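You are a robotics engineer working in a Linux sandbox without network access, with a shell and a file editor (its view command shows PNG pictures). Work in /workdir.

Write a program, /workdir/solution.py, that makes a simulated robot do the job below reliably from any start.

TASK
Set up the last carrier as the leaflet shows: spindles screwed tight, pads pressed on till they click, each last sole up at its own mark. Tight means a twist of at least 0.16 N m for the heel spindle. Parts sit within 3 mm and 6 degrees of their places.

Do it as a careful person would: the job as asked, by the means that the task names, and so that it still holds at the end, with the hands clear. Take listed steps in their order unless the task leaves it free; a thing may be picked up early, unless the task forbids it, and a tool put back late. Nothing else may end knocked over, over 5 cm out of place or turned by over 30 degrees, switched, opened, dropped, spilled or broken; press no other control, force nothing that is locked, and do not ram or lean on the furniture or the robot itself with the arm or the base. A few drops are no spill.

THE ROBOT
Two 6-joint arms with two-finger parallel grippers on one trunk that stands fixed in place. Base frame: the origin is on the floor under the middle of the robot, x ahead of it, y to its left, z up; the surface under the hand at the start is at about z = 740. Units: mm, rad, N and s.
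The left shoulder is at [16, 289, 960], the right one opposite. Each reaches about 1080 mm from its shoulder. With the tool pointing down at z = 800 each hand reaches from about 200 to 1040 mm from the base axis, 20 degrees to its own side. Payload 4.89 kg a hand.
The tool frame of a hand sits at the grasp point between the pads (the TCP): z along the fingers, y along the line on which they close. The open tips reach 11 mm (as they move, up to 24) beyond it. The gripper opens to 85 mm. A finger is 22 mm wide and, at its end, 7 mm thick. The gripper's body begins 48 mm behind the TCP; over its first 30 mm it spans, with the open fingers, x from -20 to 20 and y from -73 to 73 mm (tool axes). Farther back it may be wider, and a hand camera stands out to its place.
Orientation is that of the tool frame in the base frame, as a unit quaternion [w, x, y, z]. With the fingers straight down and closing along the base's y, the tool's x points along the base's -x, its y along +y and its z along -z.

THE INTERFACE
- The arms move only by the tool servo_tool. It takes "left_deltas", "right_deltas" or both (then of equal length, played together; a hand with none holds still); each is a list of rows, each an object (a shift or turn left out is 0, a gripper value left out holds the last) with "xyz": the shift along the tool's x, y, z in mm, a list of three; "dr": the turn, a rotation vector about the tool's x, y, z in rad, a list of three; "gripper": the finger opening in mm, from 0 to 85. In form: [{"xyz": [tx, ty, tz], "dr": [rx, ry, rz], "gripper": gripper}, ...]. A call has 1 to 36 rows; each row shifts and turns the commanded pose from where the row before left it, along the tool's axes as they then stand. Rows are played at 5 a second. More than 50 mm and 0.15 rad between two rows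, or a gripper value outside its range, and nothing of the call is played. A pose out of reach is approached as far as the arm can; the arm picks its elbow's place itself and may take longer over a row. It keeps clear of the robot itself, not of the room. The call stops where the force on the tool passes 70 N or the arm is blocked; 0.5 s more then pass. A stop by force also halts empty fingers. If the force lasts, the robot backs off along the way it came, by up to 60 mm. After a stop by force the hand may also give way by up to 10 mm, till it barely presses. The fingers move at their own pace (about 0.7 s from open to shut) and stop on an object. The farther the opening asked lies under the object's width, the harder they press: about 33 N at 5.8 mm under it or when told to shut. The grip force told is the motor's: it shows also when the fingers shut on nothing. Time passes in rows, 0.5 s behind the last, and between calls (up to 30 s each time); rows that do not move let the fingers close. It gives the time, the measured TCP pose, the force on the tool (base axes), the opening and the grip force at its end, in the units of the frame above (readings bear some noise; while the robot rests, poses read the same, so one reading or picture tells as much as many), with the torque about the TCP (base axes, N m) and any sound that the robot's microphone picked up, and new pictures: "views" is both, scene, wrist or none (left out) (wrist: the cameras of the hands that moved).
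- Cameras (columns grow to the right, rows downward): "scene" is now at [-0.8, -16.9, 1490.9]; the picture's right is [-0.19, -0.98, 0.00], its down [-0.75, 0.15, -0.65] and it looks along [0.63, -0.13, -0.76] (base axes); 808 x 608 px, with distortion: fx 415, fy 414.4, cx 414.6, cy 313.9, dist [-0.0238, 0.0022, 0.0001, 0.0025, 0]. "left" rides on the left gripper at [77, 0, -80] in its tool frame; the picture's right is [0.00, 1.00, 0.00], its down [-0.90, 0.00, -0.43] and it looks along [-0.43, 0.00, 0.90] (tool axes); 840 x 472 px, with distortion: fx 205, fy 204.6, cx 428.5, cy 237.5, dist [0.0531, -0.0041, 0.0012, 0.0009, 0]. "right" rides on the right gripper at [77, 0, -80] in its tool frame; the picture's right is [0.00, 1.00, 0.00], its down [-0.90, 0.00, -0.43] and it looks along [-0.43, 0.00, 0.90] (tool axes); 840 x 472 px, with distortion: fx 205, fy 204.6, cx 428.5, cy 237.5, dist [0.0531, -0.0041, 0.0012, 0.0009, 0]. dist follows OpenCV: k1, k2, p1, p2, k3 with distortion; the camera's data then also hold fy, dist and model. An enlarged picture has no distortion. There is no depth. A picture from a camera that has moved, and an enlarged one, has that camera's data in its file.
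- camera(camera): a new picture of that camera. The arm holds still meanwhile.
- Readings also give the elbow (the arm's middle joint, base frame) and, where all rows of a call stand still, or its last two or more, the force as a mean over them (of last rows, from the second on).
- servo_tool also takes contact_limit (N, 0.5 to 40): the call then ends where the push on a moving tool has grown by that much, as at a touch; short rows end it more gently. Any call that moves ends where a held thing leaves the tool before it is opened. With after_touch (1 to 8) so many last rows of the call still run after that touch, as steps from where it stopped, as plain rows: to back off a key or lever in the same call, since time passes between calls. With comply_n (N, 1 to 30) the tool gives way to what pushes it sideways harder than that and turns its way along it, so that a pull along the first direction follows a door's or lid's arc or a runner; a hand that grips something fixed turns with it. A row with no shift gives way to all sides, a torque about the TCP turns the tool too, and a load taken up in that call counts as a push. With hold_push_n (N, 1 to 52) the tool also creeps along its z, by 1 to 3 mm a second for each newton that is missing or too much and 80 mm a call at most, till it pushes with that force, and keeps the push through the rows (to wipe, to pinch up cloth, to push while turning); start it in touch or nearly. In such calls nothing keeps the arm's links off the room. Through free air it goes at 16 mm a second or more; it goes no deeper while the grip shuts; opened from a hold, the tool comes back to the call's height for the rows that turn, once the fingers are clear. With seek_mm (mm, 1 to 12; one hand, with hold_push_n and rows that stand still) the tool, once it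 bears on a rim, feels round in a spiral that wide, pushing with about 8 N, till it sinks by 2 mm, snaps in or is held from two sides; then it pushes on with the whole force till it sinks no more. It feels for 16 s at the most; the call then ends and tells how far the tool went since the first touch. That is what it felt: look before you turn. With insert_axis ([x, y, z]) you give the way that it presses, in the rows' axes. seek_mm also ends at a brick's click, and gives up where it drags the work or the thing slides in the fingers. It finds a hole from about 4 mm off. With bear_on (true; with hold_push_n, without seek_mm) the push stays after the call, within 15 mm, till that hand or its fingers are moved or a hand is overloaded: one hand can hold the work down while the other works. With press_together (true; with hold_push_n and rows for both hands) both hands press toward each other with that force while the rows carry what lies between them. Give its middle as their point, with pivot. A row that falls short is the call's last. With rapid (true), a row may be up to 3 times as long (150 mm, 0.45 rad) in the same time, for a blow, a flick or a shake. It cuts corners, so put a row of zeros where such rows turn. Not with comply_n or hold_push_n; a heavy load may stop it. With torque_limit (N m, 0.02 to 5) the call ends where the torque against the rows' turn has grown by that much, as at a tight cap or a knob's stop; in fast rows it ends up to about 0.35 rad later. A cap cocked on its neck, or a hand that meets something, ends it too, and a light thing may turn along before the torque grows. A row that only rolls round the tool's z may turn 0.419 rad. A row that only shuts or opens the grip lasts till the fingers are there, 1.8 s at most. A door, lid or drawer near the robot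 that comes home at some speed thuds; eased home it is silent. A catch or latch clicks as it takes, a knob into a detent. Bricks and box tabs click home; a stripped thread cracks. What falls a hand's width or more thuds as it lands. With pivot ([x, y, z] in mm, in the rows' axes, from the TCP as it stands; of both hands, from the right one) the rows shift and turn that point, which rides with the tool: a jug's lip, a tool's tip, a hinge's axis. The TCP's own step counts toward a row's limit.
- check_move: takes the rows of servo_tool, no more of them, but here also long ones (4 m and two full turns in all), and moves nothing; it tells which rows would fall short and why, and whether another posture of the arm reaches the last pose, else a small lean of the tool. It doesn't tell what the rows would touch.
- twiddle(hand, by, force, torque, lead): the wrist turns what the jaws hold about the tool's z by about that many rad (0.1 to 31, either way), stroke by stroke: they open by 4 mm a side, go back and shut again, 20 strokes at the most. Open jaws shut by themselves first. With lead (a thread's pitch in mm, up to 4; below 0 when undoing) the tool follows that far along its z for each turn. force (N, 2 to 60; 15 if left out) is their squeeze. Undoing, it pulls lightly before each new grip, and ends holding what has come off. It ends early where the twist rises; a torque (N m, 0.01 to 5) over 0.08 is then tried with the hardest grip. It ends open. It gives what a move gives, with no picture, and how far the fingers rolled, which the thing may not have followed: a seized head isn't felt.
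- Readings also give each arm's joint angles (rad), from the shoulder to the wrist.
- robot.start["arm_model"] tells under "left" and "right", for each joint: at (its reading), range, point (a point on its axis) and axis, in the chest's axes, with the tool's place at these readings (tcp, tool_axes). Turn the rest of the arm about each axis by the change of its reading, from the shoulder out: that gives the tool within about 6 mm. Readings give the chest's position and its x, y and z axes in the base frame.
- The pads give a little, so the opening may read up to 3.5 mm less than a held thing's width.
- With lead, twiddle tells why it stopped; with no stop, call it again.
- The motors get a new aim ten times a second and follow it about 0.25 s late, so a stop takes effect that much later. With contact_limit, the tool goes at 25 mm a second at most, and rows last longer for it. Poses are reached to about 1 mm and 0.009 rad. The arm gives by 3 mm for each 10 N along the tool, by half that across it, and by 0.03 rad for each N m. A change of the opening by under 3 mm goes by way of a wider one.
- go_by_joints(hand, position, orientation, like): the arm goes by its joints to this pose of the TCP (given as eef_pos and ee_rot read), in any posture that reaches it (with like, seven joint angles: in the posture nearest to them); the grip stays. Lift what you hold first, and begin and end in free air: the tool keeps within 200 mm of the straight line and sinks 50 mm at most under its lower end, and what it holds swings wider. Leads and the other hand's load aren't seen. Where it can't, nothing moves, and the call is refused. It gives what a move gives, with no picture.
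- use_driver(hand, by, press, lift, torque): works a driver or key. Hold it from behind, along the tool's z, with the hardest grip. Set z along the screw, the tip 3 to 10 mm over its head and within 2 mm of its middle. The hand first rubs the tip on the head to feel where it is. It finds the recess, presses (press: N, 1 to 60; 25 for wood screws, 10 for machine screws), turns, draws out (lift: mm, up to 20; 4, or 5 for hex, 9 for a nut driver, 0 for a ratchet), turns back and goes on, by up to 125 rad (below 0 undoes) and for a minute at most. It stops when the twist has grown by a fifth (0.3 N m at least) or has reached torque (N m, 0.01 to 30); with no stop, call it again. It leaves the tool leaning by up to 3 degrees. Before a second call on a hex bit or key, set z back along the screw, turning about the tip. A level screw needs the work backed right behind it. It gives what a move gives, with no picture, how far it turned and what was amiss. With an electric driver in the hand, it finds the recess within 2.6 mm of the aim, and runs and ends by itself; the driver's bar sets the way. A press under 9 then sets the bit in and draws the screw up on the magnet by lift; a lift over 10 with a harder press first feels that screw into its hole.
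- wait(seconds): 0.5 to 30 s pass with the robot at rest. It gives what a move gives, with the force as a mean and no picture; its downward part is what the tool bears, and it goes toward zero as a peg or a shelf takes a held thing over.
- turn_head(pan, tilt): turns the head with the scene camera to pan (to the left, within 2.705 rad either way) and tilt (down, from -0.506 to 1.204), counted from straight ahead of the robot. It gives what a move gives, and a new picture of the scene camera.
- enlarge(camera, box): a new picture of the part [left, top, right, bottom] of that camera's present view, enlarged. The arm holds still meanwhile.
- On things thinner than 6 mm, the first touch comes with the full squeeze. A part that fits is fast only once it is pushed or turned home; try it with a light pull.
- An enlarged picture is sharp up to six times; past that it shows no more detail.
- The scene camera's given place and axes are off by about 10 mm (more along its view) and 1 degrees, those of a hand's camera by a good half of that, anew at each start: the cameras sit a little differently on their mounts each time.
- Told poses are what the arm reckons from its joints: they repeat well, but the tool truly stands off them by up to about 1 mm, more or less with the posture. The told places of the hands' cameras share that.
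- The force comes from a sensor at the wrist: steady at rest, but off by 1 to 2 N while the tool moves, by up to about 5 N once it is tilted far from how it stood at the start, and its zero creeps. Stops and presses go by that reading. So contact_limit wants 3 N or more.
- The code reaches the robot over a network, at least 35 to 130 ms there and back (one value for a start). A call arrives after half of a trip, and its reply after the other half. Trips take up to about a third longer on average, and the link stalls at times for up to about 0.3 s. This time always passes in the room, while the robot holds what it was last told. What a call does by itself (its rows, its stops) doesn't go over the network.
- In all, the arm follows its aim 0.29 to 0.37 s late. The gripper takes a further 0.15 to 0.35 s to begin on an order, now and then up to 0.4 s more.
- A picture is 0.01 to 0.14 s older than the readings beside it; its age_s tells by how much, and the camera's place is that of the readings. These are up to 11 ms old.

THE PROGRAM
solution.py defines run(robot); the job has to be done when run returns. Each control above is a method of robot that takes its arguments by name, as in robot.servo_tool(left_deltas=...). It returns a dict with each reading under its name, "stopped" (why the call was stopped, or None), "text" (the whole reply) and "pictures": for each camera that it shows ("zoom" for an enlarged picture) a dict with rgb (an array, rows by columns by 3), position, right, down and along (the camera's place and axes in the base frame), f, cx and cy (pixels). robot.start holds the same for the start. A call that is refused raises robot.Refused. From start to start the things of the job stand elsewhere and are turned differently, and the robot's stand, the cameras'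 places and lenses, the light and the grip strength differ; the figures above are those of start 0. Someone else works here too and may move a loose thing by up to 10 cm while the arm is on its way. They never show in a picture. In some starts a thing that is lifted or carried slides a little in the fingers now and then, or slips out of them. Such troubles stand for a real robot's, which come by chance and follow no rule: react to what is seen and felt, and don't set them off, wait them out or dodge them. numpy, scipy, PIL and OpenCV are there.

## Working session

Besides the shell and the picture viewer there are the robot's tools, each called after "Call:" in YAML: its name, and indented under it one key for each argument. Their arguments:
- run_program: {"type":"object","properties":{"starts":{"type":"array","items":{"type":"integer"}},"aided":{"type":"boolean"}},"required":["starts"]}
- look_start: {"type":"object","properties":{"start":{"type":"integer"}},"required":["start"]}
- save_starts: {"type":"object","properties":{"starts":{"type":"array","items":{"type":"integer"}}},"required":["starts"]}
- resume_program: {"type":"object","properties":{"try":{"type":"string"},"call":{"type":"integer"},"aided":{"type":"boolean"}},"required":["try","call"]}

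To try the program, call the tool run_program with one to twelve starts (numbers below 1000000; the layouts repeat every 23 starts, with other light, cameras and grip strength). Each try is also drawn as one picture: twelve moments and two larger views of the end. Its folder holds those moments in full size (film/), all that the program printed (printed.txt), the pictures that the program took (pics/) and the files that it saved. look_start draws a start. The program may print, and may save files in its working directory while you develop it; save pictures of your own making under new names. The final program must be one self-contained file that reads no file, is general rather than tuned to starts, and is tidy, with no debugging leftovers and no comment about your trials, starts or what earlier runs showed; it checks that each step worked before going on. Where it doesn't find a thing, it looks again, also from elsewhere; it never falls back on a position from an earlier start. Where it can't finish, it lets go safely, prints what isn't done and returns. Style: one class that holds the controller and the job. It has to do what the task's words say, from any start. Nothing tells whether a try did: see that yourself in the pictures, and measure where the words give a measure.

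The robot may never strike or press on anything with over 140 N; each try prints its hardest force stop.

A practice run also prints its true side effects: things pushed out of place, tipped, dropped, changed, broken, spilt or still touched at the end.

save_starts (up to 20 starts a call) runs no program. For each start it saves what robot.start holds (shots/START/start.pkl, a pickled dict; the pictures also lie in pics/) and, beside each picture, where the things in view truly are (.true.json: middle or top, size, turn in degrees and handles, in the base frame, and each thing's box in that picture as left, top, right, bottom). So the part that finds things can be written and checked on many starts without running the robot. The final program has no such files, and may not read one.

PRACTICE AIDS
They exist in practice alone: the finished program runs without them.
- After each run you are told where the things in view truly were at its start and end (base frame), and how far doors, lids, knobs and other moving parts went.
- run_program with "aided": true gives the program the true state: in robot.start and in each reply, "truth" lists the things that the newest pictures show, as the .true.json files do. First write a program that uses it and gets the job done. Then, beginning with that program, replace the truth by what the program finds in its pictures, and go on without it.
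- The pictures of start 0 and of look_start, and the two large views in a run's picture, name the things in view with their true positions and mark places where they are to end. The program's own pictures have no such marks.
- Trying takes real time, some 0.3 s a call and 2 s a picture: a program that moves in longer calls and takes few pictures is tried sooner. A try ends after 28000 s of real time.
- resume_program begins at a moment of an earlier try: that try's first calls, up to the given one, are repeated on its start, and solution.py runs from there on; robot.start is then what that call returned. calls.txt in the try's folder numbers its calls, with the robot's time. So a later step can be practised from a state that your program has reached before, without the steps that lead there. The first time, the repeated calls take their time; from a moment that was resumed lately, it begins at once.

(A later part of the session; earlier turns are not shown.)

```bash
cd /workdir && wc -l src/*.py && cat src/p0_head.py src/p1_motion.py
```

```text
   326 src/p0_head.py
   295 src/p1_motion.py
   159 src/p2_vision.py
   119 src/p3_fit.py
   228 src/p4_survey.py
   562 src/p5_parts.py
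   330 src/p6_lasts.py
    97 src/p7_job.py
     3 src/p9_end.py
  2119 total
"""Sets up the last carrier: spindles, posts, pads, lot tag and lasts, in the leaflet's order.

Lengths are in mm, angles in rad, poses are 4 x 4 matrices. The work frame is the plate as it
was first found: x along the row of marks, y from the spindles to the posts, z up from its top.
"""
import itertools
from functools import partial
from types import SimpleNamespace as Record

import cv2
import numpy as np
from scipy.interpolate import CubicSpline, PchipInterpolator
from scipy.optimize import least_squares
from scipy.spatial import KDTree
from scipy.spatial.distance import cdist
from scipy.spatial.transform import Rotation

EX, EY, UP = np.eye(3)
HANDS = ('left', 'right')
OTHER = {'left': 'right', 'right': 'left'}
SIDE = {'left': 1, 'right': -1}
STILL = {'xyz': [0, 0, 0]}

# The right arm; the left one is its mirror image.
ARM_ROOT = np.array([60., -420., 960.])
UPPER_ARM, FOREARM, ARM_OFFSET, WRIST, HAND = 425., 392., 134., 100., 242.
TOOL_AT_ZERO = np.array([[-1., 0, 0], [0, 0, 1], [0, 1, 0]])
JOINT_LOW = np.array([-2.8, -1.5, 0.12, -1.05, 0.3, -3.0])
JOINT_HIGH = np.array([2.8, 1.8, 2.68, 4.6, 2.85, 3.0])
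LINK_RADII = np.tile([95., 95., 85., 80., 80., 60.], 8)

# The carrier.
PLATE_LEVEL = 761.
PLATE_HALF = np.array([205., 107.5])
MAT, TABLE = -12., -21.
MAT_EDGES = np.array([[-470., -222.], [470., 130.]])
BENCH = np.array([[-520., -270.], [520., 170.]])
TABLE_TOP = np.array([[-560., -280.], [560., 280.]])
COLUMNS = (-156., -52., 52., 156.)
SPINDLE_ROW, POST_ROW, MARK_ROW = -52.5, 78.5, -90.
HOLES = np.array([[x, y, 0.] for y in (SPINDLE_ROW, POST_ROW) for x in COLUMNS])
SLOT, SLOT_TOP = np.array([0., -99.1, 0.]), 16.
RACK_TOP, HOLDER_TOP = 8., 2.
LEAFLET = (220., 180., 260.)

# Colours as hue, its range and the least saturation.
TINTS = {'red': (3, 10, 0.42), 'orange': (19, 5, 0.55), 'yellow': (51, 11.5, 0.3), 'blue': (213, 16, 0.23)}

# The small parts. profile: (radius, height) over the seat; share: the least part of its picture that
# has its colour; stub: radius and length under the seat; depth: how far it goes in; stored: the
# seat's height at the start; pinch: the height at which it is gripped, and how far beyond the TCP;
# rim: how far beside its opening it stands firm; push: the force that sets it in.
KINDS = {
    'spindle': Record(profile=[(12.3, 0), (14, 2), (14, 26), (12.3, 28), (5.4, 28), (5.4, 69), (3.7, 72)],
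                      colour='yellow', share=0.12, stub=(5., 10.), depth=10., stored=RACK_TOP,
                      pinch=(16., 14.), width=28., opening=42., rim=7., push=9.),
    'post': Record(profile=[(10, 0), (10, 63), (4, 63), (4, 69.5), (2.7, 71)],
                   colour=None, stub=(5., 11.), depth=11., stored=RACK_TOP,
                   pinch=(36., 8.), width=20., opening=36., rim=7., push=9.),
    'pad': Record(profile=[(15, 0), (15, 11.8), (10, 14.2), (4, 15.8)],
                  colour='red', share=0.7, stub=(15., 0.), depth=8., stored=MAT,
                  pinch=(8., 18.), width=30., opening=44., push=10.),
    'tag': Record(profile=[(1, 0), (1, 34)], section=(20, 2),
                  colour='orange', share=0.35, stub=(1., 12.), depth=12., stored=HOLDER_TOP,
                  pinch=(22., 12.), width=4., opening=22., rim=4.5, push=4.),
    'hole': Record(profile=[(5.4, -0.1), (5.4, 0)], colour=None),
    'plate': Record(profile=[(1, -0.1), (1, 0)], section=PLATE_HALF, colour=None),
    'slot': Record(profile=[(1, 0), (1, SLOT_TOP)], section=(25, 7), colour=None)}
LEANS = (0, 0.12, -0.12, 0.25, -0.25, 0.4, -0.4, 0.55, -0.55, 0.7, -0.7, 0.85, -0.85, 1.)
AROUND = np.arange(24) * np.pi / 12
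PITCH = 1.5
UPRIGHT, RIGID = (3, 3, 0.01, 0.001, 0.001, 0.001), (0.1, 0.1, 0.1, 0.001, 0.001, 0.001)

# Sections of the larger right last, x from heel to toe and z from sole to thimble: x, z of sole
# and crest, y of sole and crest, and the half widths at the shares of the height in LAST_LEVELS.
LAST_LEVELS = np.array([0, .1, .28, .5, .72, .9, 1])
LAST_SECTIONS = np.array([
    [-114.5, -26.5, -14.4, -1.4, -1.8, 3.8, 5.2, 7.4, 6.3, 2.4, 1.0, 0.3],
    [-112.5, -35.9, -2.8, -1.7, -1.9, 7.5, 9.1, 11.5, 11.1, 8.0, 4.3, 0.3],
    [-107.5, -46.1, 15.4, -1.4, -1.9, 14.1, 17.0, 19.2, 17.8, 12.9, 7.0, 0.3],
    [-98.5, -48.1, 36.5, -0.5, -1.6, 21.7, 24.1, 23.0, 19.0, 14.0, 8.7, 4.7],
    [-84.5, -48.7, 44.9, -0.3, -1.7, 24.7, 27.4, 26.9, 20.7, 14.9, 11.4, 8.5],
    [-66.5, -46.9, 48.6, -0.1, -0.9, 25.8, 28.4, 28.4, 23.2, 16.7, 12.0, 9.6],
    [-48.5, -43.7, 50.2, 0.0, 0.6, 25.8, 28.4, 28.8, 24.2, 18.0, 13.2, 10.0],
    [-30.5, -41.3, 48.9, 0.1, 2.3, 26.3, 29.4, 29.5, 25.0, 18.5, 13.9, 9.8],
    [-12.5, -42.2, 35.8, 0.1, 3.6, 28.1, 31.6, 31.4, 27.6, 19.4, 13.1, 9.5],
    [5.5, -45.1, 16.1, 0.0, 4.3, 32.8, 35.7, 35.9, 31.4, 22.2, 15.2, 9.5],
    [23.5, -48.1, 1.9, -0.1, 4.1, 37.3, 39.5, 40.2, 36.1, 27.2, 18.8, 12.1],
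    [41.5, -46.1, -3.2, 0.4, 4.8, 38.6, 41.8, 41.3, 39.0, 32.1, 24.2, 15.8],
    [61.5, -37.1, -3.5, 2.3, 6.4, 37.0, 39.1, 39.0, 37.1, 33.1, 27.4, 20.6],
    [81.5, -24.7, -0.1, 4.5, 8.0, 33.3, 34.7, 34.8, 33.4, 31.2, 28.4, 23.5],
    [99.5, -13.5, 5.1, 6.5, 9.0, 29.4, 30.7, 30.5, 29.5, 27.9, 26.5, 23.7],
    [110.5, -4.3, 6.9, 7.9, 9.5, 27.2, 27.2, 26.7, 25.9, 24.8, 22.9, 20.8],
    [114.5, 0.2, 3.1, 8.5, 9.7, 19.9, 19.9, 19.9, 19.5, 18.8, 18.0, 17.4]])
LAST_SCALE = {'blue': np.ones(3), 'yellow': np.array([223 / 229, 84 / 85, 1])}
THIMBLE, HEEL = np.array([-71., 0.6, 49.]), np.array([-93., 0., -48.3])
BALANCE, LAST_SEAT, SOLE_OPENING, CARRY_HEIGHT = -15., 30., 76., 260.
LYING_HEIGHT, LYING_ROLL = 30.4, 1.78
PITCH_BY_ROLL = (0, 0.85, LYING_ROLL, 2.3, np.pi), (0, 0.09, 0.112, -0.1, -0.29)
AWKWARD = 'cannot be set in as it is held'
LAST_SPOTS = tuple(itertools.product((-410, -370, -330, -290, 290, 330, 370, 410), (-40, 10)))


def unit(v):
    return np.asarray(v, float) / np.linalg.norm(v)


def rot(v):
    return cv2.Rodrigues(np.array(v, float))[0]


def rotvec(R):
    return Rotation.from_matrix(R[:3, :3]).as_rotvec()


def pose(R=None, p=(0, 0, 0)):
    T = np.eye(4)
    T[:3, :3] = np.eye(3) if R is None else R
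    T[:3, 3] = p
    return T


def twist(x):
    """The pose that shifts by x[:3] and turns by the rotation vector x[3:]."""
    return pose(rot(x[3:6]), x[:3])


def inv(T):
    return pose(T[:3, :3].T, -T[:3, :3].T @ T[:3, 3])


def apply(T, points):
    return np.asarray(points, float) @ T[:3, :3].T + T[:3, 3]


def shifted(T, by):
    return pose(T[:3, :3], T[:3, 3] + by)


def turned(T, by, about):
    """The pose turned by a rotation vector about a point."""
    return pose(rot(by), about) @ pose(p=-np.asarray(about)) @ T


def heading(v):
    return np.arctan2(v[1], v[0])


def level(angle):
    return np.array([np.cos(angle), np.sin(angle), 0.])


def downward(p, yaw, lean=0.):
    """A tool pointing down whose camera looks toward yaw; lean tips the fingers that way."""
    return pose(rot(yaw * UP) @ rot((np.pi - lean) * EY), p)


def tilt(T):
    """The tool's angle from pointing straight down."""
    return np.arccos(np.clip(-T[2, 2], -1, 1))


def finger_reach(opening):
    """How far the finger tips stand beyond the TCP."""
    return min(24., np.sqrt(57 ** 2 - max(0, opening / 2 - 5) ** 2) - 32)


def hand_boxes(opening):
    """The hand as boxes (low corner, high corner) in the tool frame."""
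    g, e = opening / 2, finger_reach(opening)
    finger = np.array([[[-11, g, e - 8], [11, g + 8, e]], [[-12, g, e - 38], [12, g + 15, e - 8]],
                       [[-20, g + 4, -48], [20, g + 36, e - 38]],
                       [[-20, g / 2 + 6, -48], [20, g + 6, e / 2 - 46]]])
    body = [[[-20, -73, -78], [20, 73, -48]], [[-58, -45, -120], [40, 45, -74]],
            [[-50, -50, -300], [50, 50, -120]], [[38, -18, -112], [97, 18, -62]]]
    return np.concatenate([finger, np.sort(finger * [1, -1, 1], axis=1), body])


def corners(boxes):
    picks = np.array(list(itertools.product((0, 1), repeat=3)))
    return np.asarray(boxes, float)[:, picks, [0, 1, 2]].reshape(-1, 3)


def outside(points, low, high):
    """How far points lie beyond a rectangle in x or y; below 0 inside it."""
    points = np.asarray(points)[..., :2]
    return np.maximum(low - points, points - high).max(-1)


def cheapest(options):
    return min(options, key=lambda option: option[0], default=(np.inf, None, None, None))


def block(half_x, half_y, low, high, step=6.):
    """Points that fill an upright block."""
    spans = ((-half_x, half_x), (-half_y, half_y), (low, high))
    axes = [np.linspace(a, b, int((b - a) / step) + 2) for a, b in spans]
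    return np.stack(np.meshgrid(*axes), -1).reshape(-1, 3)


def filled(boxes, step):
    return np.concatenate([block(*(high - low)[:2] / 2, low[2], high[2], step) + (low + high) * [0.5, 0.5, 0]
                           for low, high in boxes])


def lathe(profile, section=None):
    """Rings of points on a turned part, or on a block with these half sizes."""
    if section is None:
        loop = np.array([level(angle)[:2] for angle in np.arange(48) * np.pi / 24])
    else:
        turns = np.array([[1, -1], [1, 1], [-1, 1], [-1, -1], [1, -1]]) * section
        loop = np.concatenate([np.linspace(a, b, int(np.abs(b - a).max() / 3) + 1, endpoint=False)
                               for a, b in zip(turns, turns[1:])])
    steps = [np.linspace(a, b, int(np.abs(np.subtract(b, a)).max() / 4) + 1, endpoint=False)
             for a, b in zip(profile, profile[1:])]
    return np.array([np.c_[r * loop, np.full(len(loop), z)] for r, z in np.vstack(steps + [profile[-1]])])


def last_rings(scale):
    """Rings of points on a last, from heel to toe."""
    count, levels = len(LAST_SECTIONS), len(LAST_LEVELS)
    along = np.linspace(0, count - 1, 4 * count - 3)
    x = PchipInterpolator(np.arange(count), LAST_SECTIONS[:, 0])(along)[:, None]
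    table = CubicSpline(np.arange(count), LAST_SECTIONS[:, 1:], bc_type='natural')(along)
    spread = CubicSpline(np.arange(levels), np.eye(levels), bc_type='natural')(np.arange(2 * levels - 1) / 2)
    share = spread @ LAST_LEVELS
    z = table[:, :1] + (table[:, 1:2] - table[:, :1]) * share
    y = table[:, 2:3] + (table[:, 3:4] - table[:, 2:3]) * share
    one, two = (np.stack([x + 0 * z, y + s * table[:, 4:] @ spread.T, z], -1) for s in (1, -1))
    crest = np.linspace(one[:, -1], two[:, -1], 5, axis=1)[:, 1:-1]
    sole = np.linspace(two[:, 0], one[:, 0], 10, axis=1)[:, 1:-1]
    return np.concatenate([one, crest, two[:, ::-1], sole], 1) * scale


def edges_of(rings):
    """The edges of the surface through the rings, each with the normals of its two faces."""
    caps = [np.broadcast_to(ring.mean(0), (1,) + ring.shape) for ring in (rings[0], rings[-1])]
    here = np.concatenate([caps[0], rings, caps[1]])
    ahead = np.roll(here, -1, 1)
    normals = np.cross(ahead[:-1] - here[1:], ahead[1:] - here[:-1])
    normals *= np.sign((normals * (here[1:] - rings.mean((0, 1)))).sum())
    normals /= np.linalg.norm(normals, axis=2, keepdims=True)
    around = here[1:-1], ahead[1:-1], normals[:-1], normals[1:], here[2:]
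    along = here[:-1], here[1:], np.roll(normals, 1, 1), normals, ahead[1:]
    a, b, one, two, beyond = (np.concatenate([x, y]).reshape(-1, 3) for x, y in zip(around, along))
    sharp = (one * two).sum(1) < np.where(np.maximum(one[:, 2], two[:, 2]) > 0.999, 0.9, 0.5)
    keep = ~sharp | ((one * (beyond - a)).sum(1) < 0)
    return Record(at=(a + b)[keep] / 2, run=(b - a)[keep], one=one[keep], two=two[keep], sharp=sharp[keep])


def new_part(kind, T, colour=None, foot=None):
    if kind == 'last':
        size = LAST_SCALE[colour] * [1, 1 if foot == 'R' else -1, 1]
        rings = last_rings(size)
        part = Record(colour=colour, share=0.45, foot=foot, thimble=THIMBLE * size,
                      stub=(0., 0.), depth=42., width=56., opening=85., misses=0, rebuffs=0)
    else:
        part = Record(**vars(KINDS[kind]))
        rings = lathe(part.profile, getattr(part, 'section', None))
    radius, length = getattr(part, 'stub', (0, 0))
    stub = [lathe([(radius, -length), (radius, 0)], getattr(part, 'section', None))] if length else []
    whole = np.concatenate([piece[:-1] if kind == 'tag' else piece for piece in stub] + [rings])
    vars(part).update(kind=kind, pose=T, rings=whole, edges=edges_of(rings), bare=edges_of(whole),
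                      middle=(rings.min((0, 1)) + rings.max((0, 1))) / 2, placed=False, lost=False, source=None)
    return part


def skin(part, T):
    return apply(T, part.rings.reshape(-1, 3))


def moved(part, T):
    """A copy of the part at another pose."""
    return Record(**{**vars(part), 'pose': T})


def fallen(part):
    return part.kind != 'last' and abs(part.pose[2, 2]) < 0.6


def rolled(last, p, yaw, roll):
    """A last on the mat with its toe toward yaw, rolled by that much from standing on its sole."""
    R = rot(yaw * UP) @ rot(-np.interp(abs(roll), *PITCH_BY_ROLL) * EY) @ rot(roll * EX)
    return pose(R, [p[0], p[1], MAT - (last.rings @ R[2]).min()])


def project(view, points):
    local = apply(inv(view.pose), points)
    return view.centre + view.f * local[..., :2] / np.maximum(local[..., 2:], 1.)


def on_plane(view, pixels, z):
    """Where the rays through these pixels meet the height z."""
    flat = (np.asarray(pixels, float) - view.centre) / view.f
    rays = np.concatenate([flat, np.ones_like(flat[..., :1])], -1) @ view.pose[:3, :3].T
    return view.pose[:3, 3] + rays * (z - view.pose[2, 3]) / np.minimum(rays[..., 2:], -1e-3)


def sample(image, pixels):
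    """The image at a grid of pixels; NaN outside it."""
    pixels = np.clip(pixels, -10, 9999).astype(np.float32)
    return cv2.remap(image, pixels[..., 0], pixels[..., 1], cv2.INTER_LINEAR, borderValue=(np.nan,) * 3)


def tint(rgb, colour):
    """How surely each pixel has that colour, from 0 to 1."""
    hue, spread, least = TINTS[colour]
    hsv = cv2.cvtColor(np.nan_to_num(rgb).astype(np.float32).reshape(-1, 1, 3), cv2.COLOR_RGB2HSV)
    h, s, v = np.moveaxis(hsv.reshape(rgb.shape), -1, 0)
    fits = np.minimum((spread - np.abs((h - hue + 180) % 360 - 180)) / 4, (s - least) / 0.12)
    return np.clip(np.minimum(fits, (v - 25) / 15) + 0.5, 0, 1)


def grid(low, high, step, z=0.):
    x, y = np.meshgrid(np.arange(low[0], high[0] + 1e-6, step), np.arange(low[1], high[1] + 1e-6, step))
    return np.stack([x, y, np.full_like(x, z, float)], -1)


def blobs(mask, least=1):
    """The connected parts of a mask, the largest first."""
    count, labels, stats, centres = cv2.connectedComponentsWithStats(mask.astype(np.uint8))
    found = [Record(index=i, labels=labels, area=stats[i, 4], box=stats[i, :4], centre=centres[i])
             for i in range(1, count) if stats[i, 4] >= least]
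    return sorted(found, key=lambda blob: -blob.area)


class LastCarrierJob:
< truncated lines 339-353 >
...lf.parts += [new_part('last', np.eye(4), colour, 'R') for colour in LAST_SCALE for _ in 'LR']
        for part in self.parts:
            part.lost = True
        self.fixtures = []
        self.visited = []
        self.sounds = ''
        self.troubles = []
        self.plate_checked = False
        self.mishaps = (RuntimeError, ValueError, robot.Refused)

    # ---------------------------------------------------------------- readings and kinematics

    def call(self, control, **arguments):
        reply = getattr(self.robot, control)(**arguments)
        self.state.update(reply)
        self.sounds += ''.join(reply['text'].split('heard')[1:])
        return reply

    def tcp(self, hand):
        w, x, y, z = self.state[hand + '_ee_rot']
        told = pose(Rotation.from_quat([x, y, z, w]).as_matrix(), self.state[hand + '_eef_pos'])
        return inv(self.frame[hand]) @ told

    def opening(self, hand):
        return self.state[hand + '_opening']

    def root(self, hand):
        return apply(inv(self.frame[hand]), ARM_ROOT * [1, -SIDE[hand], 1])

    def joints(self, hand, T, margin=0.):
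        """The joint angles of a tool pose, or None unless they are within range by the margin."""
        mirror = np.diag([1., -SIDE[hand], 1, 1])
        T = mirror @ self.frame[hand] @ T @ mirror
        x, y, z = T[:3, 3] - HAND * T[:3, 2] - ARM_ROOT
        radius = max(np.hypot(x, y), ARM_OFFSET)
        swing = np.arctan2(y, x) - np.arcsin(ARM_OFFSET / radius)
        R = rot(-swing * UP) @ T[:3, :3] @ TOOL_AT_ZERO.T
        pitch = np.arctan2(-R[0, 1], -R[2, 1])
        out, rise = np.sqrt(radius ** 2 - ARM_OFFSET ** 2) - WRIST * np.cos(pitch), z + WRIST * np.sin(pitch)
        bend = np.clip((out ** 2 + rise ** 2 - UPPER_ARM ** 2 - FOREARM ** 2) / (2 * UPPER_ARM * FOREARM), -1, 1)
        elbow = np.arccos(bend)
        shoulder = np.arctan2(out, rise) - np.arctan2(FOREARM * np.sin(elbow), UPPER_ARM + FOREARM * bend)
        q = np.array([swing, shoulder, elbow, (shoulder + elbow - pitch + 1.3) % (2 * np.pi) - 1.3,
                      np.arccos(np.clip(R[1, 1], -1, 1)), np.arctan2(-R[1, 0], R[1, 2])])
        room = min((q - JOINT_LOW).min(), (JOINT_HIGH - q).min(), (radius - ARM_OFFSET - 30) / 100)
        return q if room > margin else None

    def arm(self, hand, q):
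        """The tool pose at these joint angles, and the arm as a chain of points."""
        pitch, swing = q[1] + q[2] - q[3], rot(q[0] * UP)
        R = swing @ rot(pitch * EY) @ rot(-q[4] * EX) @ rot(q[5] * EY) @ TOOL_AT_ZERO
        elbow = UPPER_ARM * rot(q[1] * EY)[:, 2]
        wrist = elbow + FOREARM * rot((q[1] + q[2]) * EY)[:, 2]
        aside = ARM_OFFSET * EY
        chain = np.array([aside, elbow + aside, elbow, wrist, wrist + aside,
                          wrist + aside + WRIST * rot(pitch * EY)[:, 0]]) @ swing.T + ARM_ROOT
        mirror = np.diag([1., -SIDE[hand], 1, 1])
        into = inv(self.frame[hand]) @ mirror
        tool = into @ pose(R, chain[-1] + HAND * R[:, 2]) @ mirror
        chain = np.vstack([apply(into, chain), apply(tool, -110 * UP)])
        return tool, np.linspace(chain[:-1], chain[1:], 8).reshape(-1, 3)

    def links(self, hand, T):
        return self.arm(hand, self.joints(hand, T, -np.inf))[1]

    def reachable(self, hand, *poses, margin=0.02):
        return all(self.joints(hand, T, margin) is not None for T in poses)

    # ---------------------------------------------------------------- clearance

    def holder(self, part):
        return next((hand for hand in HANDS if self.load[hand] is part), None)

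    def resting(self, *without):
        """The parts that are known to be on the bench."""
        return [part for part in self.parts
                if not (part.lost or self.holder(part) or any(part is other for other in without))]

    def floor(self, points):
        """The height of the plate, the mat or the table under the points."""
        on_plate = outside(apply(inv(self.plate), points), -PLATE_HALF, PLATE_HALF) < 2
        return np.where(on_plate, 0, np.where(outside(points, *MAT_EDGES) < 2, MAT, TABLE))

    def obstacles(self, *without):
        """Points on everything known to stand on the bench."""
        if self.plate is None:
            return np.zeros((0, 3))
        loose = [skin(part, part.pose)[::3] for part in self.resting(*without)]
        rim = block(*PLATE_HALF, 0, 0, 10)
        rim = rim[(np.abs(rim[:, :2]) > PLATE_HALF - 1).any(1)]
        slot = block(25, 7, 0, SLOT_TOP) + SLOT
        leaflet = block(LEAFLET[0], 0, 0, LEAFLET[2], 18)
        leaflet[:, 1] = LEAFLET[1] + 0.3 * leaflet[:, 2]
        return np.concatenate(loose + self.fixtures + [apply(self.plate, rim), apply(self.plate, slot), leaflet])

    def clearance(self, poses, boxes, points):
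        """The least distance between boxes that ride with the tool and the points; 30 at the most."""
        least, tips = 30., corners(boxes)
        for T in poses:
            hull = apply(T, tips)
            near = points[((points > hull.min(0) - least) & (points < hull.max(0) + least)).all(1)]
            if len(near):
                local = apply(inv(T), near)[:, None]
                beyond = np.maximum(boxes[:, 0] - local, local - boxes[:, 1])
                gaps = np.linalg.norm(beyond.clip(0), axis=2) + beyond.max(2).clip(None, 0)
                least = min(least, gaps.min())
        return least

    def headroom(self, T, boxes):
        """How far the boxes' lowest corner is above the floor."""
        hull = apply(T, corners(boxes))
        return (hull[:, 2] - self.floor(hull)).min()

    def arm_room(self, hand, poses, points):
        """The least room between the arm's links and the bench with the things on it; 30 at the most."""
        chain = np.concatenate([self.links(hand, T)[LINK_RADII > 60] for T in poses])
        low = chain[(chain[:, 2] < 230) & (outside(chain, *BENCH) < 300)]
        return min(cdist(low, points).min(initial=100), low[:, 2].min(initial=100) - TABLE) - 70

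    def arms_apart(self, hand, poses):
        """The least room between this arm at these poses and the other, with their hands and loads."""
        def body(side, T, shape):
            return np.vstack([self.links(side, T), apply(T, shape)]), np.r_[LINK_RADII, np.full(len(shape), 18)]

        own, other = (filled(self.swept_boxes(side, self.opening(side)), 40) for side in (hand, OTHER[hand]))
        beside, reach = body(OTHER[hand], self.tcp(OTHER[hand]), other)
        return min((cdist(points, beside) - radii[:, None] - reach).min()
                   for points, radii in (body(hand, T, own) for T in poses))

    def swept_boxes(self, hand, opening):
        boxes = hand_boxes(opening)
        if self.load[hand] is None:
            return boxes
        pieces = np.array_split(apply(self.load[hand].in_hand, self.load[hand].rings), 4)
        return np.concatenate([boxes, [[piece.min((0, 1)), piece.max((0, 1))] for piece in pieces]])

    # ---------------------------------------------------------------- motion

    def servo(self, hand, rows, **limits):
        """Plays rows, as many calls as it takes, up to the first stop."""
        for first in range(0, len(rows), 36):
            reply = self.call('servo_tool', **{hand + '_deltas': rows[first:first + 36]}, **limits)
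            if reply['stopped']:
                break
        return reply

    @staticmethod
    def rows(poses, step, turn):
        """Rows along straight lines through the poses."""
        rows = []
        for A, B in zip(poses, poses[1:]):
            shift, spin = B[:3, 3] - A[:3, 3], rotvec(inv(A) @ B)
            count = max(1, int(np.ceil(max(np.linalg.norm(shift) / step, np.linalg.norm(spin) / turn))))
            for i in range(count):
                axes = A[:3, :3] @ rot(spin * i / count)
                rows.append({'xyz': (shift @ axes / count).tolist(), 'dr': (spin / count).tolist()})
        return rows

    def move(self, hand, *poses, step=45., turn=0.14, grip=None):
        """Goes through free air along straight lines, and comes to rest."""
        rows = self.rows((self.tcp(hand),) + poses, step, turn) + [STILL, STILL]
        if grip is not None:
            rows[0]['gripper'] = grip
        reply = self.servo(hand, rows)
        if reply['stopped']:
            raise RuntimeError(f'the {hand} arm was stopped: {reply["stopped"]}')
        if np.linalg.norm(self.tcp(hand)[:3, 3] - poses[-1][:3, 3]) > 12:
            raise RuntimeError(f'the {hand} arm did not get to its goal')

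    def feel(self, hand, goal, force, step=5., turn=0.05):
        """Goes straight toward the goal and tells whether a touch ended the way."""
        reply = self.servo(hand, self.rows((self.tcp(hand), goal), step, turn), contact_limit=force)
        if reply['stopped'] and 'as much as was asked' not in reply['stopped']:
            raise RuntimeError(f'the {hand} arm was stopped: {reply["stopped"]}')
        return bool(reply['stopped'])

    def force(self, hand):
        """The force on the resting tool."""
        return self.servo(hand, [STILL] * 3)[hand + '_contact_force'] @ self.frame[hand][:3, :3]

    def fingers(self, hand, opening):
        self.servo(hand, [{'gripper': float(np.clip(opening, 0, 85))}, STILL])
        return self.opening(hand)

    def raised(self, hand, T, height, inward=0):
        """The pose lifted to that height, drawn toward the shoulder as far as the reach needs."""
        T = shifted(T, max(0, height - T[2, 3]) * UP)
        toward = unit((self.root(hand) - T[:3, 3]) * [1, 1, 0])
        poses = (shifted(T, pull * toward) for pull in range(inward, inward + 200, 10))
        return next((T for T in poses if self.reachable(hand, T, margin=0)), None)

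    def swing(self, hand, A, B, step, turn):
        """Poses on the way from A to B along which every joint turns evenly."""
        start, end = self.joints(hand, A, -np.inf), self.joints(hand, B, -np.inf)
        dense = [self.arm(hand, q)[0] for q in np.linspace(start, end, 81)]
        cost = np.cumsum([0] + [max(np.linalg.norm(b[:3, 3] - a[:3, 3]) / step,
                                    np.linalg.norm(rotvec(inv(a) @ b)) / turn) + 1e-6
                                for a, b in zip(dense, dense[1:])])
        shares = np.interp(np.linspace(0, cost[-1], int(cost[-1] * 1.05) + 2), cost, np.linspace(0, 1, 81))
        return dense, [self.arm(hand, start + (end - start) * share)[0] for share in shares[1:]]

    def travel(self, hand, goal, grip=None, step=45., turn=0.14):
        """Takes the hand to a pose in free air, as directly as the bench and the other arm allow."""
        if not self.reachable(hand, goal, margin=-0.05):
            raise RuntimeError(f'the {hand} arm cannot reach its goal')
        start, points, alone = self.tcp(hand), self.obstacles(), self.parked(OTHER[hand])
        boxes = self.swept_boxes(hand, max(self.opening(hand), grip or 0))
        measures = [] if self.plate is None else [
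            lambda poses: min(self.headroom(T, boxes) for T in poses),
            lambda poses: self.clearance(poses, boxes, points),
            lambda poses: self.arm_room(hand, poses[::3], points) + 10]
        ends = [shifted(T, rise * UP) for T in (start, goal) for rise in range(0, 120, 10)]
        needs = [(measure, min(15, measure(ends) - 1.5)) for measure in measures]
        if not alone:
            needs.append((lambda poses: self.arms_apart(hand, poses[::3]),
                          min(0, self.arms_apart(hand, [start, goal]) - 5)))
        pulls, ways = (0,) if alone else (0, 120, 240), []
        for lift, first, second in sorted(itertools.product(range(0, 400, 25), pulls, pulls), key=sum):
            height = min(start[2, 3], goal[2, 3]) + lift
            A, B = self.raised(hand, start, height, first), self.raised(hand, goal, height, second)
            if A is None or B is None:
                continue
            dense, way = self.swing(hand, A, B, step, turn)
            for T, end in ((A, start), (B, goal)):
                dense += [shifted(end, share * (T - end)[:3, 3]) for share in np.linspace(0, 1, 18)]
            if all(measure(dense) >= least for measure, least in needs):
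                up, down = ([] if np.allclose(T, end, atol=0.5) else [T] for T, end in ((A, start), (goal, B)))
                ways.append(up + way + down)
                if self.feasible(hand, ways[-1]):
                    ways = ways[-1:]
                    break
                if len(ways) == 20:
                    break
        if not ways:
            raise RuntimeError(f'no free way for the {hand} arm')
        self.move(hand, *ways[0], step=step, turn=turn, grip=grip)

    def feasible(self, hand, poses):
        """Whether the robot finds the way through the poses within its reach and clear of its own body."""
        poses = poses[::-1 - (len(poses) - 1) // 36][::-1]
        rows = self.rows([self.tcp(hand)] + poses, np.inf, np.inf)
        try:
            return 'fall short' not in self.robot.check_move(**{hand + '_deltas': rows})['text']
        except self.robot.Refused:
            return False

    def rise(self, hand, by, step=30.):
        """Lifts the hand straight up, as far as that or its reach."""
        T = self.tcp(hand)
        heights = [height for height in np.linspace(0, by, 9) if self.reachable(hand, shifted(T, height * UP), margin=-0.05)]
        self.move(hand, shifted(T, max(heights, default=0) * UP), step=step)

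    def strain(self, hand, *poses, other=None, margin=0.04):
        """How awkward these poses are for the arm; infinite if out of reach or too near the other arm."""
        joints = [self.joints(hand, T, margin) for T in poses]
        if any(q is None for q in joints):
            return np.inf
        beside = self.links(OTHER[hand], self.parking_pose(OTHER[hand]) if other is None else other)
        if (cdist(self.links(hand, poses[0]), beside) < LINK_RADII + LINK_RADII[:, None]).any():
            return np.inf
        room = np.minimum(joints - JOINT_LOW, JOINT_HIGH - joints).min()
        stretch = max(0, 0.5 - min(q[2] for q in joints))
        way = np.abs(joints[0] - self.joints(hand, self.tcp(hand), -np.inf)).sum()
        return max(0, 0.35 - room) + 1.5 * stretch + 0.01 * way

    def parking_pose(self, hand):
        """A pose out to the arm's own side, away from the bench."""
        for swing in SIDE[hand] * np.arange(0.5, 2.3, 0.25):
            spot = ARM_ROOT * [1, -SIDE[hand], 1] + (370 if self.plate is None else 470) * level(swing) + 160 * UP
            T = inv(self.frame[hand]) @ downward(spot, swing)
            if self.plate is None or outside(T[:3, 3], *BENCH) > 150 and T[1, 3] < BENCH[1, 1] + 30:
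                break
        return T

    def parked(self, hand):
        return np.linalg.norm((self.tcp(hand) - self.parking_pose(hand))[:3, 3]) < 10

    def park(self, hand):
        if not self.parked(hand):
            self.travel(hand, self.parking_pose(hand))
```

```bash
cd /workdir && cat src/p6_lasts.py
```

```text
    # ---------------------------------------------------------------- lasts

    def backed_off(self, last, grip):
        """The grip, drawn back till the gripper's body is clear of the last."""
        while self.clearance([grip], hand_boxes(85)[8:], last.rings.reshape(-1, 3)) < 3:
            grip = grip @ pose(p=-1.5 * UP)
        return grip

    def side_grips(self, last, leans):
        """Grips (lean, tool in the last's frame) across sole and instep of a lying last; lean is toward the heel."""
        up = np.sign(last.pose[2, 1])
        for lean, flip in itertools.product(leans, (0, np.pi)):
            R = (rot(up * lean * UP) @ np.array([EX, up * UP, -up * EY]).T
                 @ rot(0.2 * up * max(lean, 0) * EX) @ rot((flip - 0.3 * up) * UP))
            grip = self.backed_off(last, pose(R, [16, 0, -20]))
            if abs(grip[1, 3]) < 7:
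                yield lean, grip

    def sole_grips(self, last):
        """Grips (cost, tool in the last's frame) across the waist, from the side of the sole."""
        for x, lean, flip in itertools.product((-28, -36, -44, -52), (0, 0.15, 0.3, 0.45), (0, np.pi)):
            grip = self.backed_off(last, pose(rot(lean * EY) @ rot(flip * UP), [x, 0, -24]))
            yield (BALANCE - x) / 20, grip

    def crest_grips(self, last):
        """Grips (cost, tool in the last's frame) across the waist, from the side of the thimble."""
        for x, lean, flip in itertools.product((-12, 0), (0, 0.25, 0.5), (0, np.pi)):
            yield (x - BALANCE) / 20, self.backed_off(last, pose(rot((np.pi + lean) * EY) @ rot(flip * UP), [x, 0, -8]))

    def lifting(self, hand, T, points):
        """The cost of taking or leaving a lying last with the tool at T."""
        cost = self.strain(hand, T, shifted(T, 55 * UP))
        if cost == np.inf or self.headroom(T, hand_boxes(60)) < 2:
            return np.inf
        return cost + self.crowding(hand, [shifted(T, rise * UP) for rise in (0, 20, 40, 60)], 85, points)

    def hands_apart(self, side, sole):
        """The room between the two grippers while one takes the last from the other."""
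        points = filled(np.concatenate([hand_boxes(52), hand_boxes(70)[:8]]), 7)
        way = [inv(side) @ sole @ pose(p=-back * UP) for back in (0, 15, 30, 60)]
        return self.clearance(way, hand_boxes(SOLE_OPENING), points)

    def meeting(self, giver, side, sole, points):
        """The best (cost, pose of the last) at which it can pass from one grip to the other."""
        options, back = [], pose(p=-90 * UP)
        for x, yaw, roll in itertools.product((-330, 0, 330), AROUND[::2], (0, -0.35, 0.35, -0.7, 0.7)):
            last = pose(rot(yaw * UP) @ rot((np.pi + roll) * EX), [x, -40, 215])
            A, B = last @ side, last @ sole
            if A[2, 2] < 0.05 and self.reachable(giver, A) and self.arm_room(giver, [A, A @ back], points) > 10:
                cost = (abs(roll) + 0.5 * (x == 0) + self.strain(giver, A, A @ back, other=B)
                        + self.strain(OTHER[giver], B, B @ back, other=A))
                options.append((cost, last))
        return cheapest(options)[:2]

    def plan_pass(self, last, seat):
        """The best way for one hand to lift the last and the other to set it on its seat, if there is one."""
        points, options = self.obstacles(last), []
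        for giver in HANDS:
            sides = [(abs(lean) + self.lifting(giver, last.pose @ side, points), side)
                     for lean, side in self.side_grips(last, (0, -0.2, -0.4, 0.2))]
            sides = [option for option in sides if option[0] < np.inf]
            soles = [(cost + self.setting(OTHER[giver], last, inv(sole), seat)[0], sole)
                     for cost, sole in (self.sole_grips(last) if sides else ())]
            options += [(a + b, giver, side, sole) for a, side in sides for b, sole in soles if b < np.inf]
        for _, giver, side, sole in sorted(options, key=lambda option: option[0]):
            if self.hands_apart(side, sole) > 5:
                cost, place = self.meeting(giver, side, sole, points)
                if cost < 1.5:
                    return Record(giver=giver, side=side, sole=sole, place=place)
        return None

    def room_on_mat(self, last, T, points):
        """How far a last that lies at T is from the mat's edges and all else."""
        hull = skin(last, T)[::3]
        plate = outside(apply(inv(self.plate), hull), -PLATE_HALF, PLATE_HALF).min()
        return min(plate, 25 - outside(hull, *MAT_EDGES).max(), points.query(hull, distance_upper_bound=30)[0].min())

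    def landings(self, last, grips, least, slants=(0.85, 0.7)):
        """The ways to lay the last on a flank with that much room, from grips (cost, hand, tool), the best first.

        A last that is held by its waist is let go at a slant, from which it tips over.
        """
        points, options = self.obstacles(last), []
        tree, steady = KDTree(points), -1 if last.foot == 'R' else 1
        for spot, yaw, flank in itertools.product(LAST_SPOTS, AROUND, (1, -1)):
            rest = rolled(last, spot, yaw, flank * LYING_ROLL)
            room = self.room_on_mat(last, rest, tree)
            for cost, hand, grip in grips if room > least else ():
                if abs(grip[1, 1]) > 0.7:
                    rolls = slants if grip[2, 2] < 0 else np.pi - np.array(slants)
                    places = [rolled(last, spot, yaw, flank * roll) for roll in rolls]
                else:
                    places = [rest] * int(flank * grip[1, 2] < 0)
                options += [(cost + self.lifting(hand, place @ grip, points) + 0.5 * (flank != steady) - room / 50,
                             Record(giver=hand, side=grip, sole=None, place=place, rest=rest)) for place in places]
        return [way for cost, way in sorted(options, key=lambda option: option[0]) if cost < np.inf]

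    def plan_relay(self, last, seat):
        """A way to lay the last down where it can be passed on from, if there is one."""
        points = self.obstacles(last)
        grips = itertools.chain(self.side_grips(last, (0, 0.2, 0.35, 0.5, 0.6, -0.3, -0.5)),
                                self.sole_grips(last), self.crest_grips(last))
        grips = sorted(((abs(cost) + self.lifting(hand, last.pose @ grip, points), hand, grip)
                        for cost, grip in grips for hand in HANDS if tilt(last.pose @ grip) < 1.1),
                       key=lambda grip: grip[0])
        grips = [grip for hand in HANDS for grip in [own for own in grips if own[1] == hand][:3] if grip[0] < np.inf]
        ways = self.landings(last, grips, 15) or self.landings(last, grips, 3)
        return next((way for way in ways if self.plan_pass(moved(last, way.rest), seat)), None)

    def heel_grips(self, last):
        """Grips (cost, tool pose) that reach flat over the heel of a lying last, round its waist and instep."""
        up, hull = np.sign(last.pose[2, 1]), skin(last, last.pose)
        for x, yaw, lean in itertools.product((-6, -14, -22), (0.6, 0.75), (0.9, 1.)):
            T = downward(apply(last.pose, [x, 0, -7]), heading(last.pose[:3, 0]) + up * yaw, lean)
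            T = T @ pose(rot((np.pi + 0.45 * up) * UP), -8 * UP)
            while self.clearance([T], hand_boxes(85), hull) < 1:
                T = shifted(T, UP)
            yield abs(x + 12) / 20 + abs(yaw - 0.75) + abs(lean - 1), T

    def plan_drag(self, last):
        """The best (cost, hand, grip, pull) for drawing a last toward the arm that is nearest to it."""
        hand = min(HANDS, key=lambda hand: np.linalg.norm(self.root(hand) - last.pose[:3, 3]))
        toward, points = unit((self.root(hand) - last.pose[:3, 3]) * [1, 1, 0]), self.obstacles(last)
        tree, options = KDTree(points), []
        pulls = [length * level(angle) for angle in AROUND for length in (30, 60, 90, 120)]
        pulls = [pull for pull in pulls if pull @ toward > 15
                 and min(self.room_on_mat(last, shifted(last.pose, s * pull), tree) for s in (0.5, 1)) > 10]
        for (cost, T), pull in itertools.product(self.heel_grips(last), pulls):
            cost += self.strain(hand, T, shifted(T, 55 * UP), shifted(T, pull)) - pull @ toward / 50
            if cost < cheapest(options)[0]:
                way = [shifted(T, share * pull + rise * UP) for share in (0, 0.5, 1) for rise in (-5, 30)]
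                options.append((cost + self.crowding(hand, way, 85, points), hand, T, pull))
        return cheapest(options)

    def drag(self, last):
        """Draws a last that is out of reach over the mat by its heel."""
        cost, hand, T, pull = self.plan_drag(last)
        if cost == np.inf or abs(last.pose[2, 1]) < 0.8:
            last.rebuffs += 1
            raise RuntimeError('the last is out of reach')
        T = self.approach(hand, last, T)
        if T is None:
            return
        self.feel(hand, shifted(T, -6 * UP), 5, step=3)
        self.move(hand, shifted(self.tcp(hand), 3 * UP))
        self.fingers(hand, 63)
        self.servo(hand, self.rows((self.tcp(hand), shifted(self.tcp(hand), pull)), 6, 1) + [STILL])
        self.fingers(hand, 85)
        self.rise(hand, 50)
        last.pose = shifted(last.pose, pull)
        self.search(last)

    def measure_last(self, hand, slack=(8, 4, 8, 0.08, 0.15, 0.08)):
        """Measures with both hands' cameras how this hand holds the last."""
        last, tool = self.load[hand], self.tcp(hand)
        self.require_hold(hand)
        views = [self.look(camera, apply(tool @ last.in_hand, last.middle), 560) for camera in (hand, OTHER[hand])]
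        for slides in ([(0, 0)], itertools.product((0, 12, 24), np.linspace(-0.9, 0.9, 13))):
            quality, in_hand = self.sight_load(hand, views, slack, slides, 14., tool[:3, 2])
            if quality > 0.72:
                break
        if quality < 0.5:
            raise RuntimeError('the last is not seen in the hand')
        last.in_hand = in_hand
        last.glimpse = self.glimpse(hand, views[0])

    def glimpse(self, hand, view):
        """How the held last shows to the hand's own camera and fingers, for telling later whether it slid."""
        quality, in_hand = self.sight_load(hand, [view], [3, 2, 3, 0.002, 0.002, 0.002], reach=6.)
        return Record(quality=quality, place=in_hand[:3, 3], opening=self.opening(hand))

    def check_last(self, hand, view):
        """Tells whether the held last may have slid; if so, both hands meet again to measure it."""
        last = self.load[hand]
        then, now = last.glimpse, self.glimpse(hand, view)
        if (then and now.quality > 0.6 * then.quality and abs(now.opening - then.opening) < 0.3
                and np.linalg.norm(now.place - then.place) < 3):
            return False
        self.travel(hand, last.way.place @ inv(last.in_hand))
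        self.travel(OTHER[hand], last.way.watch, grip=85)
        self.measure_last(hand, (8, 0.1, 8, 0.001, 0.15, 0.001))
        self.park(OTHER[hand])
        return True

    def pass_last(self, last):
        """Passes the last from the hand that lifted it to the other, which takes it from the sole."""
        way = last.way
        giver, taker = way.giver, OTHER[way.giver]
        self.park(taker)
        self.travel(giver, way.place @ inv(last.in_hand))
        self.require_hold(giver)
        self.travel(taker, way.place @ way.sole @ pose(p=-80 * UP), grip=SOLE_OPENING)
        self.measure_last(giver)
        if self.hands_apart(inv(last.in_hand), way.sole) < 0:
            raise RuntimeError('the last has slid too far to be passed on')
        grip = self.tcp(giver) @ last.in_hand @ way.sole
        backs = [back for back in (70, 55) if self.reachable(taker, grip @ pose(p=-back * UP))][:1] + [40]
        self.move(taker, *(grip @ pose(p=-back * UP) for back in backs), step=15)
        if self.feel(taker, grip, 6) or not self.gripping(last, self.fingers(taker, last.width - 12)):
            raise RuntimeError('the other hand did not get hold of the last')
        last.in_hand = inv(self.tcp(taker)) @ self.tcp(giver) @ last.in_hand
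        self.load = {giver: None, taker: last}
        self.fingers(giver, 70)
        way.watch, last.glimpse = self.tcp(giver) @ pose(p=-90 * UP), None
        self.move(giver, way.watch, step=15)
        self.fingers(giver, 85)
        self.measure_last(taker)
        self.rise(taker, 20)

    def bring_last(self, last, spindle, seat):
        """Gets the last sole up into the hand that can set it on the spindle, and gives that hand."""
        for _ in range(14):
            hand = self.holder(last)
            if hand is None:
                last.way = self.plan_pass(last, spindle.pose @ seat) or self.plan_relay(last, spindle.pose @ seat)
                if last.way is None:
                    self.drag(last)
                    continue
                if last.way.sole is not None:
                    self.inspect(OTHER[last.way.giver], spindle, spindle.pose @ seat @ last.way.sole)
                self.pick(last.way.giver, last, last.pose @ last.way.side)
            elif hand != last.way.giver:
                self.park(OTHER[hand])
                return hand
            elif last.way.sole is None:
                self.lay_down(hand, last.way.place)
                last.pose = last.way.rest
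            else:
                self.pass_last(last)
        raise RuntimeError('the last cannot be brought within reach')

    def inspect(self, hand, part, T):
        """Fits a part on the plate in a view from over the tool pose T."""
        self.hover(hand, T, 50, 85)
        self.relocate(part, self.view_of(hand, part))

    def thread_on(self, hand, T):
        """Feels for the spindle's pin with the held last, giving way to the side where it binds.

        A push on the rim tips the last in the fingers and so draws its thimble toward the heel;
        the search therefore begins a little toward the toe.
        """
        last = self.load[hand]
        spot = shifted(T, self.plate[:3, :2] @ [(0, 1.8, -1.8)[last.misses % 3], 2])
        last.glimpse = None
        self.move(hand, shifted(spot, (last.depth + 4) * UP), step=4)
        free = self.force(hand)
        for tries in range(6):
            self.feel(hand, shifted(spot, (last.depth - 13) * UP), 3.5 + tries / 4, step=1)
            self.require_hold(hand)
            here = self.tcp(hand)
            if (here - T)[2, 3] < last.depth - 10:
                return self.push_home(hand, T, free)
            push = (self.force(hand) - free) * [1, 1, 0]
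            spot = shifted(T, (here - T)[:3, 3] * [1, 1, 0] + 0.7 * push / max(1.5, np.linalg.norm(push)))
            self.move(hand, shifted(spot, (here - T)[2, 3] * UP))
        last.misses += 1
        raise RuntimeError('the last does not go on its spindle')

    def push_home(self, hand, T, free):
        """Pushes the held last down its pin; where it jams, the hand eases off and shifts, to the heel first."""
        across, along = self.plate[:3, :2].T
        stride, heights = -1.8, []
        for force in (7, 9, 12, 12, 12, 15, 15, 15, 15):
            self.press(hand, T, force)
            self.require_hold(hand)
            heights.append((self.tcp(hand) - T)[2, 3])
            if heights[-1] < 1.5 or heights[-1] < 6 and len(heights) > 3 and np.ptp(heights[-3:]) < 1:
                return
            push = self.force(hand) - free
            if push @ along * np.sign(stride) < -5:
                stride = -stride
            shift = 1.5 * UP + stride * along + np.clip(push @ across / 5, -0.8, 0.8) * across
            self.move(hand, shifted(self.tcp(hand), shift))
        raise RuntimeError('the last jams on its spindle')

    def set_last(self):
        """Sets the last that is in hand, or else the nearest free one that is not hemmed in, on its spindle."""
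        def remoteness(part):
            distance = min(np.linalg.norm(self.root(hand) - part.pose[:3, 3]) for hand in HANDS)
            return self.holder(part) is None, part.rebuffs, distance

        last = min((part for part in self.parts if part.kind == 'last' and not part.placed), key=remoteness)
        spindle = self.placed_at('spindle', last.column, SPINDLE_ROW)
        R = self.plate[:3, :3] @ np.array([EY, EX, -UP]).T
        seat = inv(pose(spindle.pose[:3, :3])) @ pose(R, LAST_SEAT * UP - R @ last.thimble)
        hand = self.bring_last(last, spindle, seat)
        self.thread_on(hand, self.line_up(hand, spindle, seat))
        last.home = False
        return self.let_go(hand, spindle.pose @ seat)

    def straighten(self, last, trim):
        """Takes a last that sits askew, lifts its toe off the pad and sets it down straight but for the trim."""
        hand, grip = last.hand, last.pose @ last.way.sole
        T = turned(last.seat, trim * UP, apply(last.seat, last.thimble)) @ last.way.sole
        self.travel(hand, shifted(grip, 60 * UP), SOLE_OPENING)
        self.feel(hand, grip, 6)
        free = self.force(hand)
        if not self.gripping(last, self.fingers(hand, last.width - 12)):
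            raise RuntimeError('the fingers missed the last')
        self.load[hand], last.placed, last.in_hand = last, False, inv(last.way.sole)
        height = max(0, (self.tcp(hand) - T)[2, 3]) + 8
        self.feel(hand, shifted(self.tcp(hand), 8 * UP), 20, step=2)
        self.move(hand, shifted(T, height * UP), step=1.5, turn=0.02)
        self.push_home(hand, T, free)
        self.let_go(hand, last.seat)

    def seat_last(self, last):
        """Presses a last home on its spindle, and sets it straight where it sits askew."""
        trim = None
        for allowed in (1.5, 1.5, 1.8, 2.1, 2.4):
            if not last.home:
                last.home = self.press_on(last.hand, apply(last.seat, HEEL), (12, 20, 32), lambda height: height < 2)
            self.confirm(last)
            aside = apply(inv(last.seat) @ last.pose, last.middle)[1] - last.middle[1]
            last.home = last.home and (apply(last.pose, last.thimble) - apply(last.seat, last.thimble))[2] < 2.5
            if last.home and abs(aside) < allowed:
                return
            trim = 0. if trim is None else trim + np.clip(aside / 85, -0.03, 0.03)
            self.straighten(last, trim)
        raise RuntimeError('the last does not sit right on its spindle')

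    def revisit(self, column):
        """Goes back over the last at this mark, which the later work may have shifted."""
        last = next(part for part in self.parts if part.kind == 'last' and part.column == column)
        if not last.placed:
            return self.set_last()
        self.hover(last.hand, last.grip, 65, SOLE_OPENING)
        return last
```

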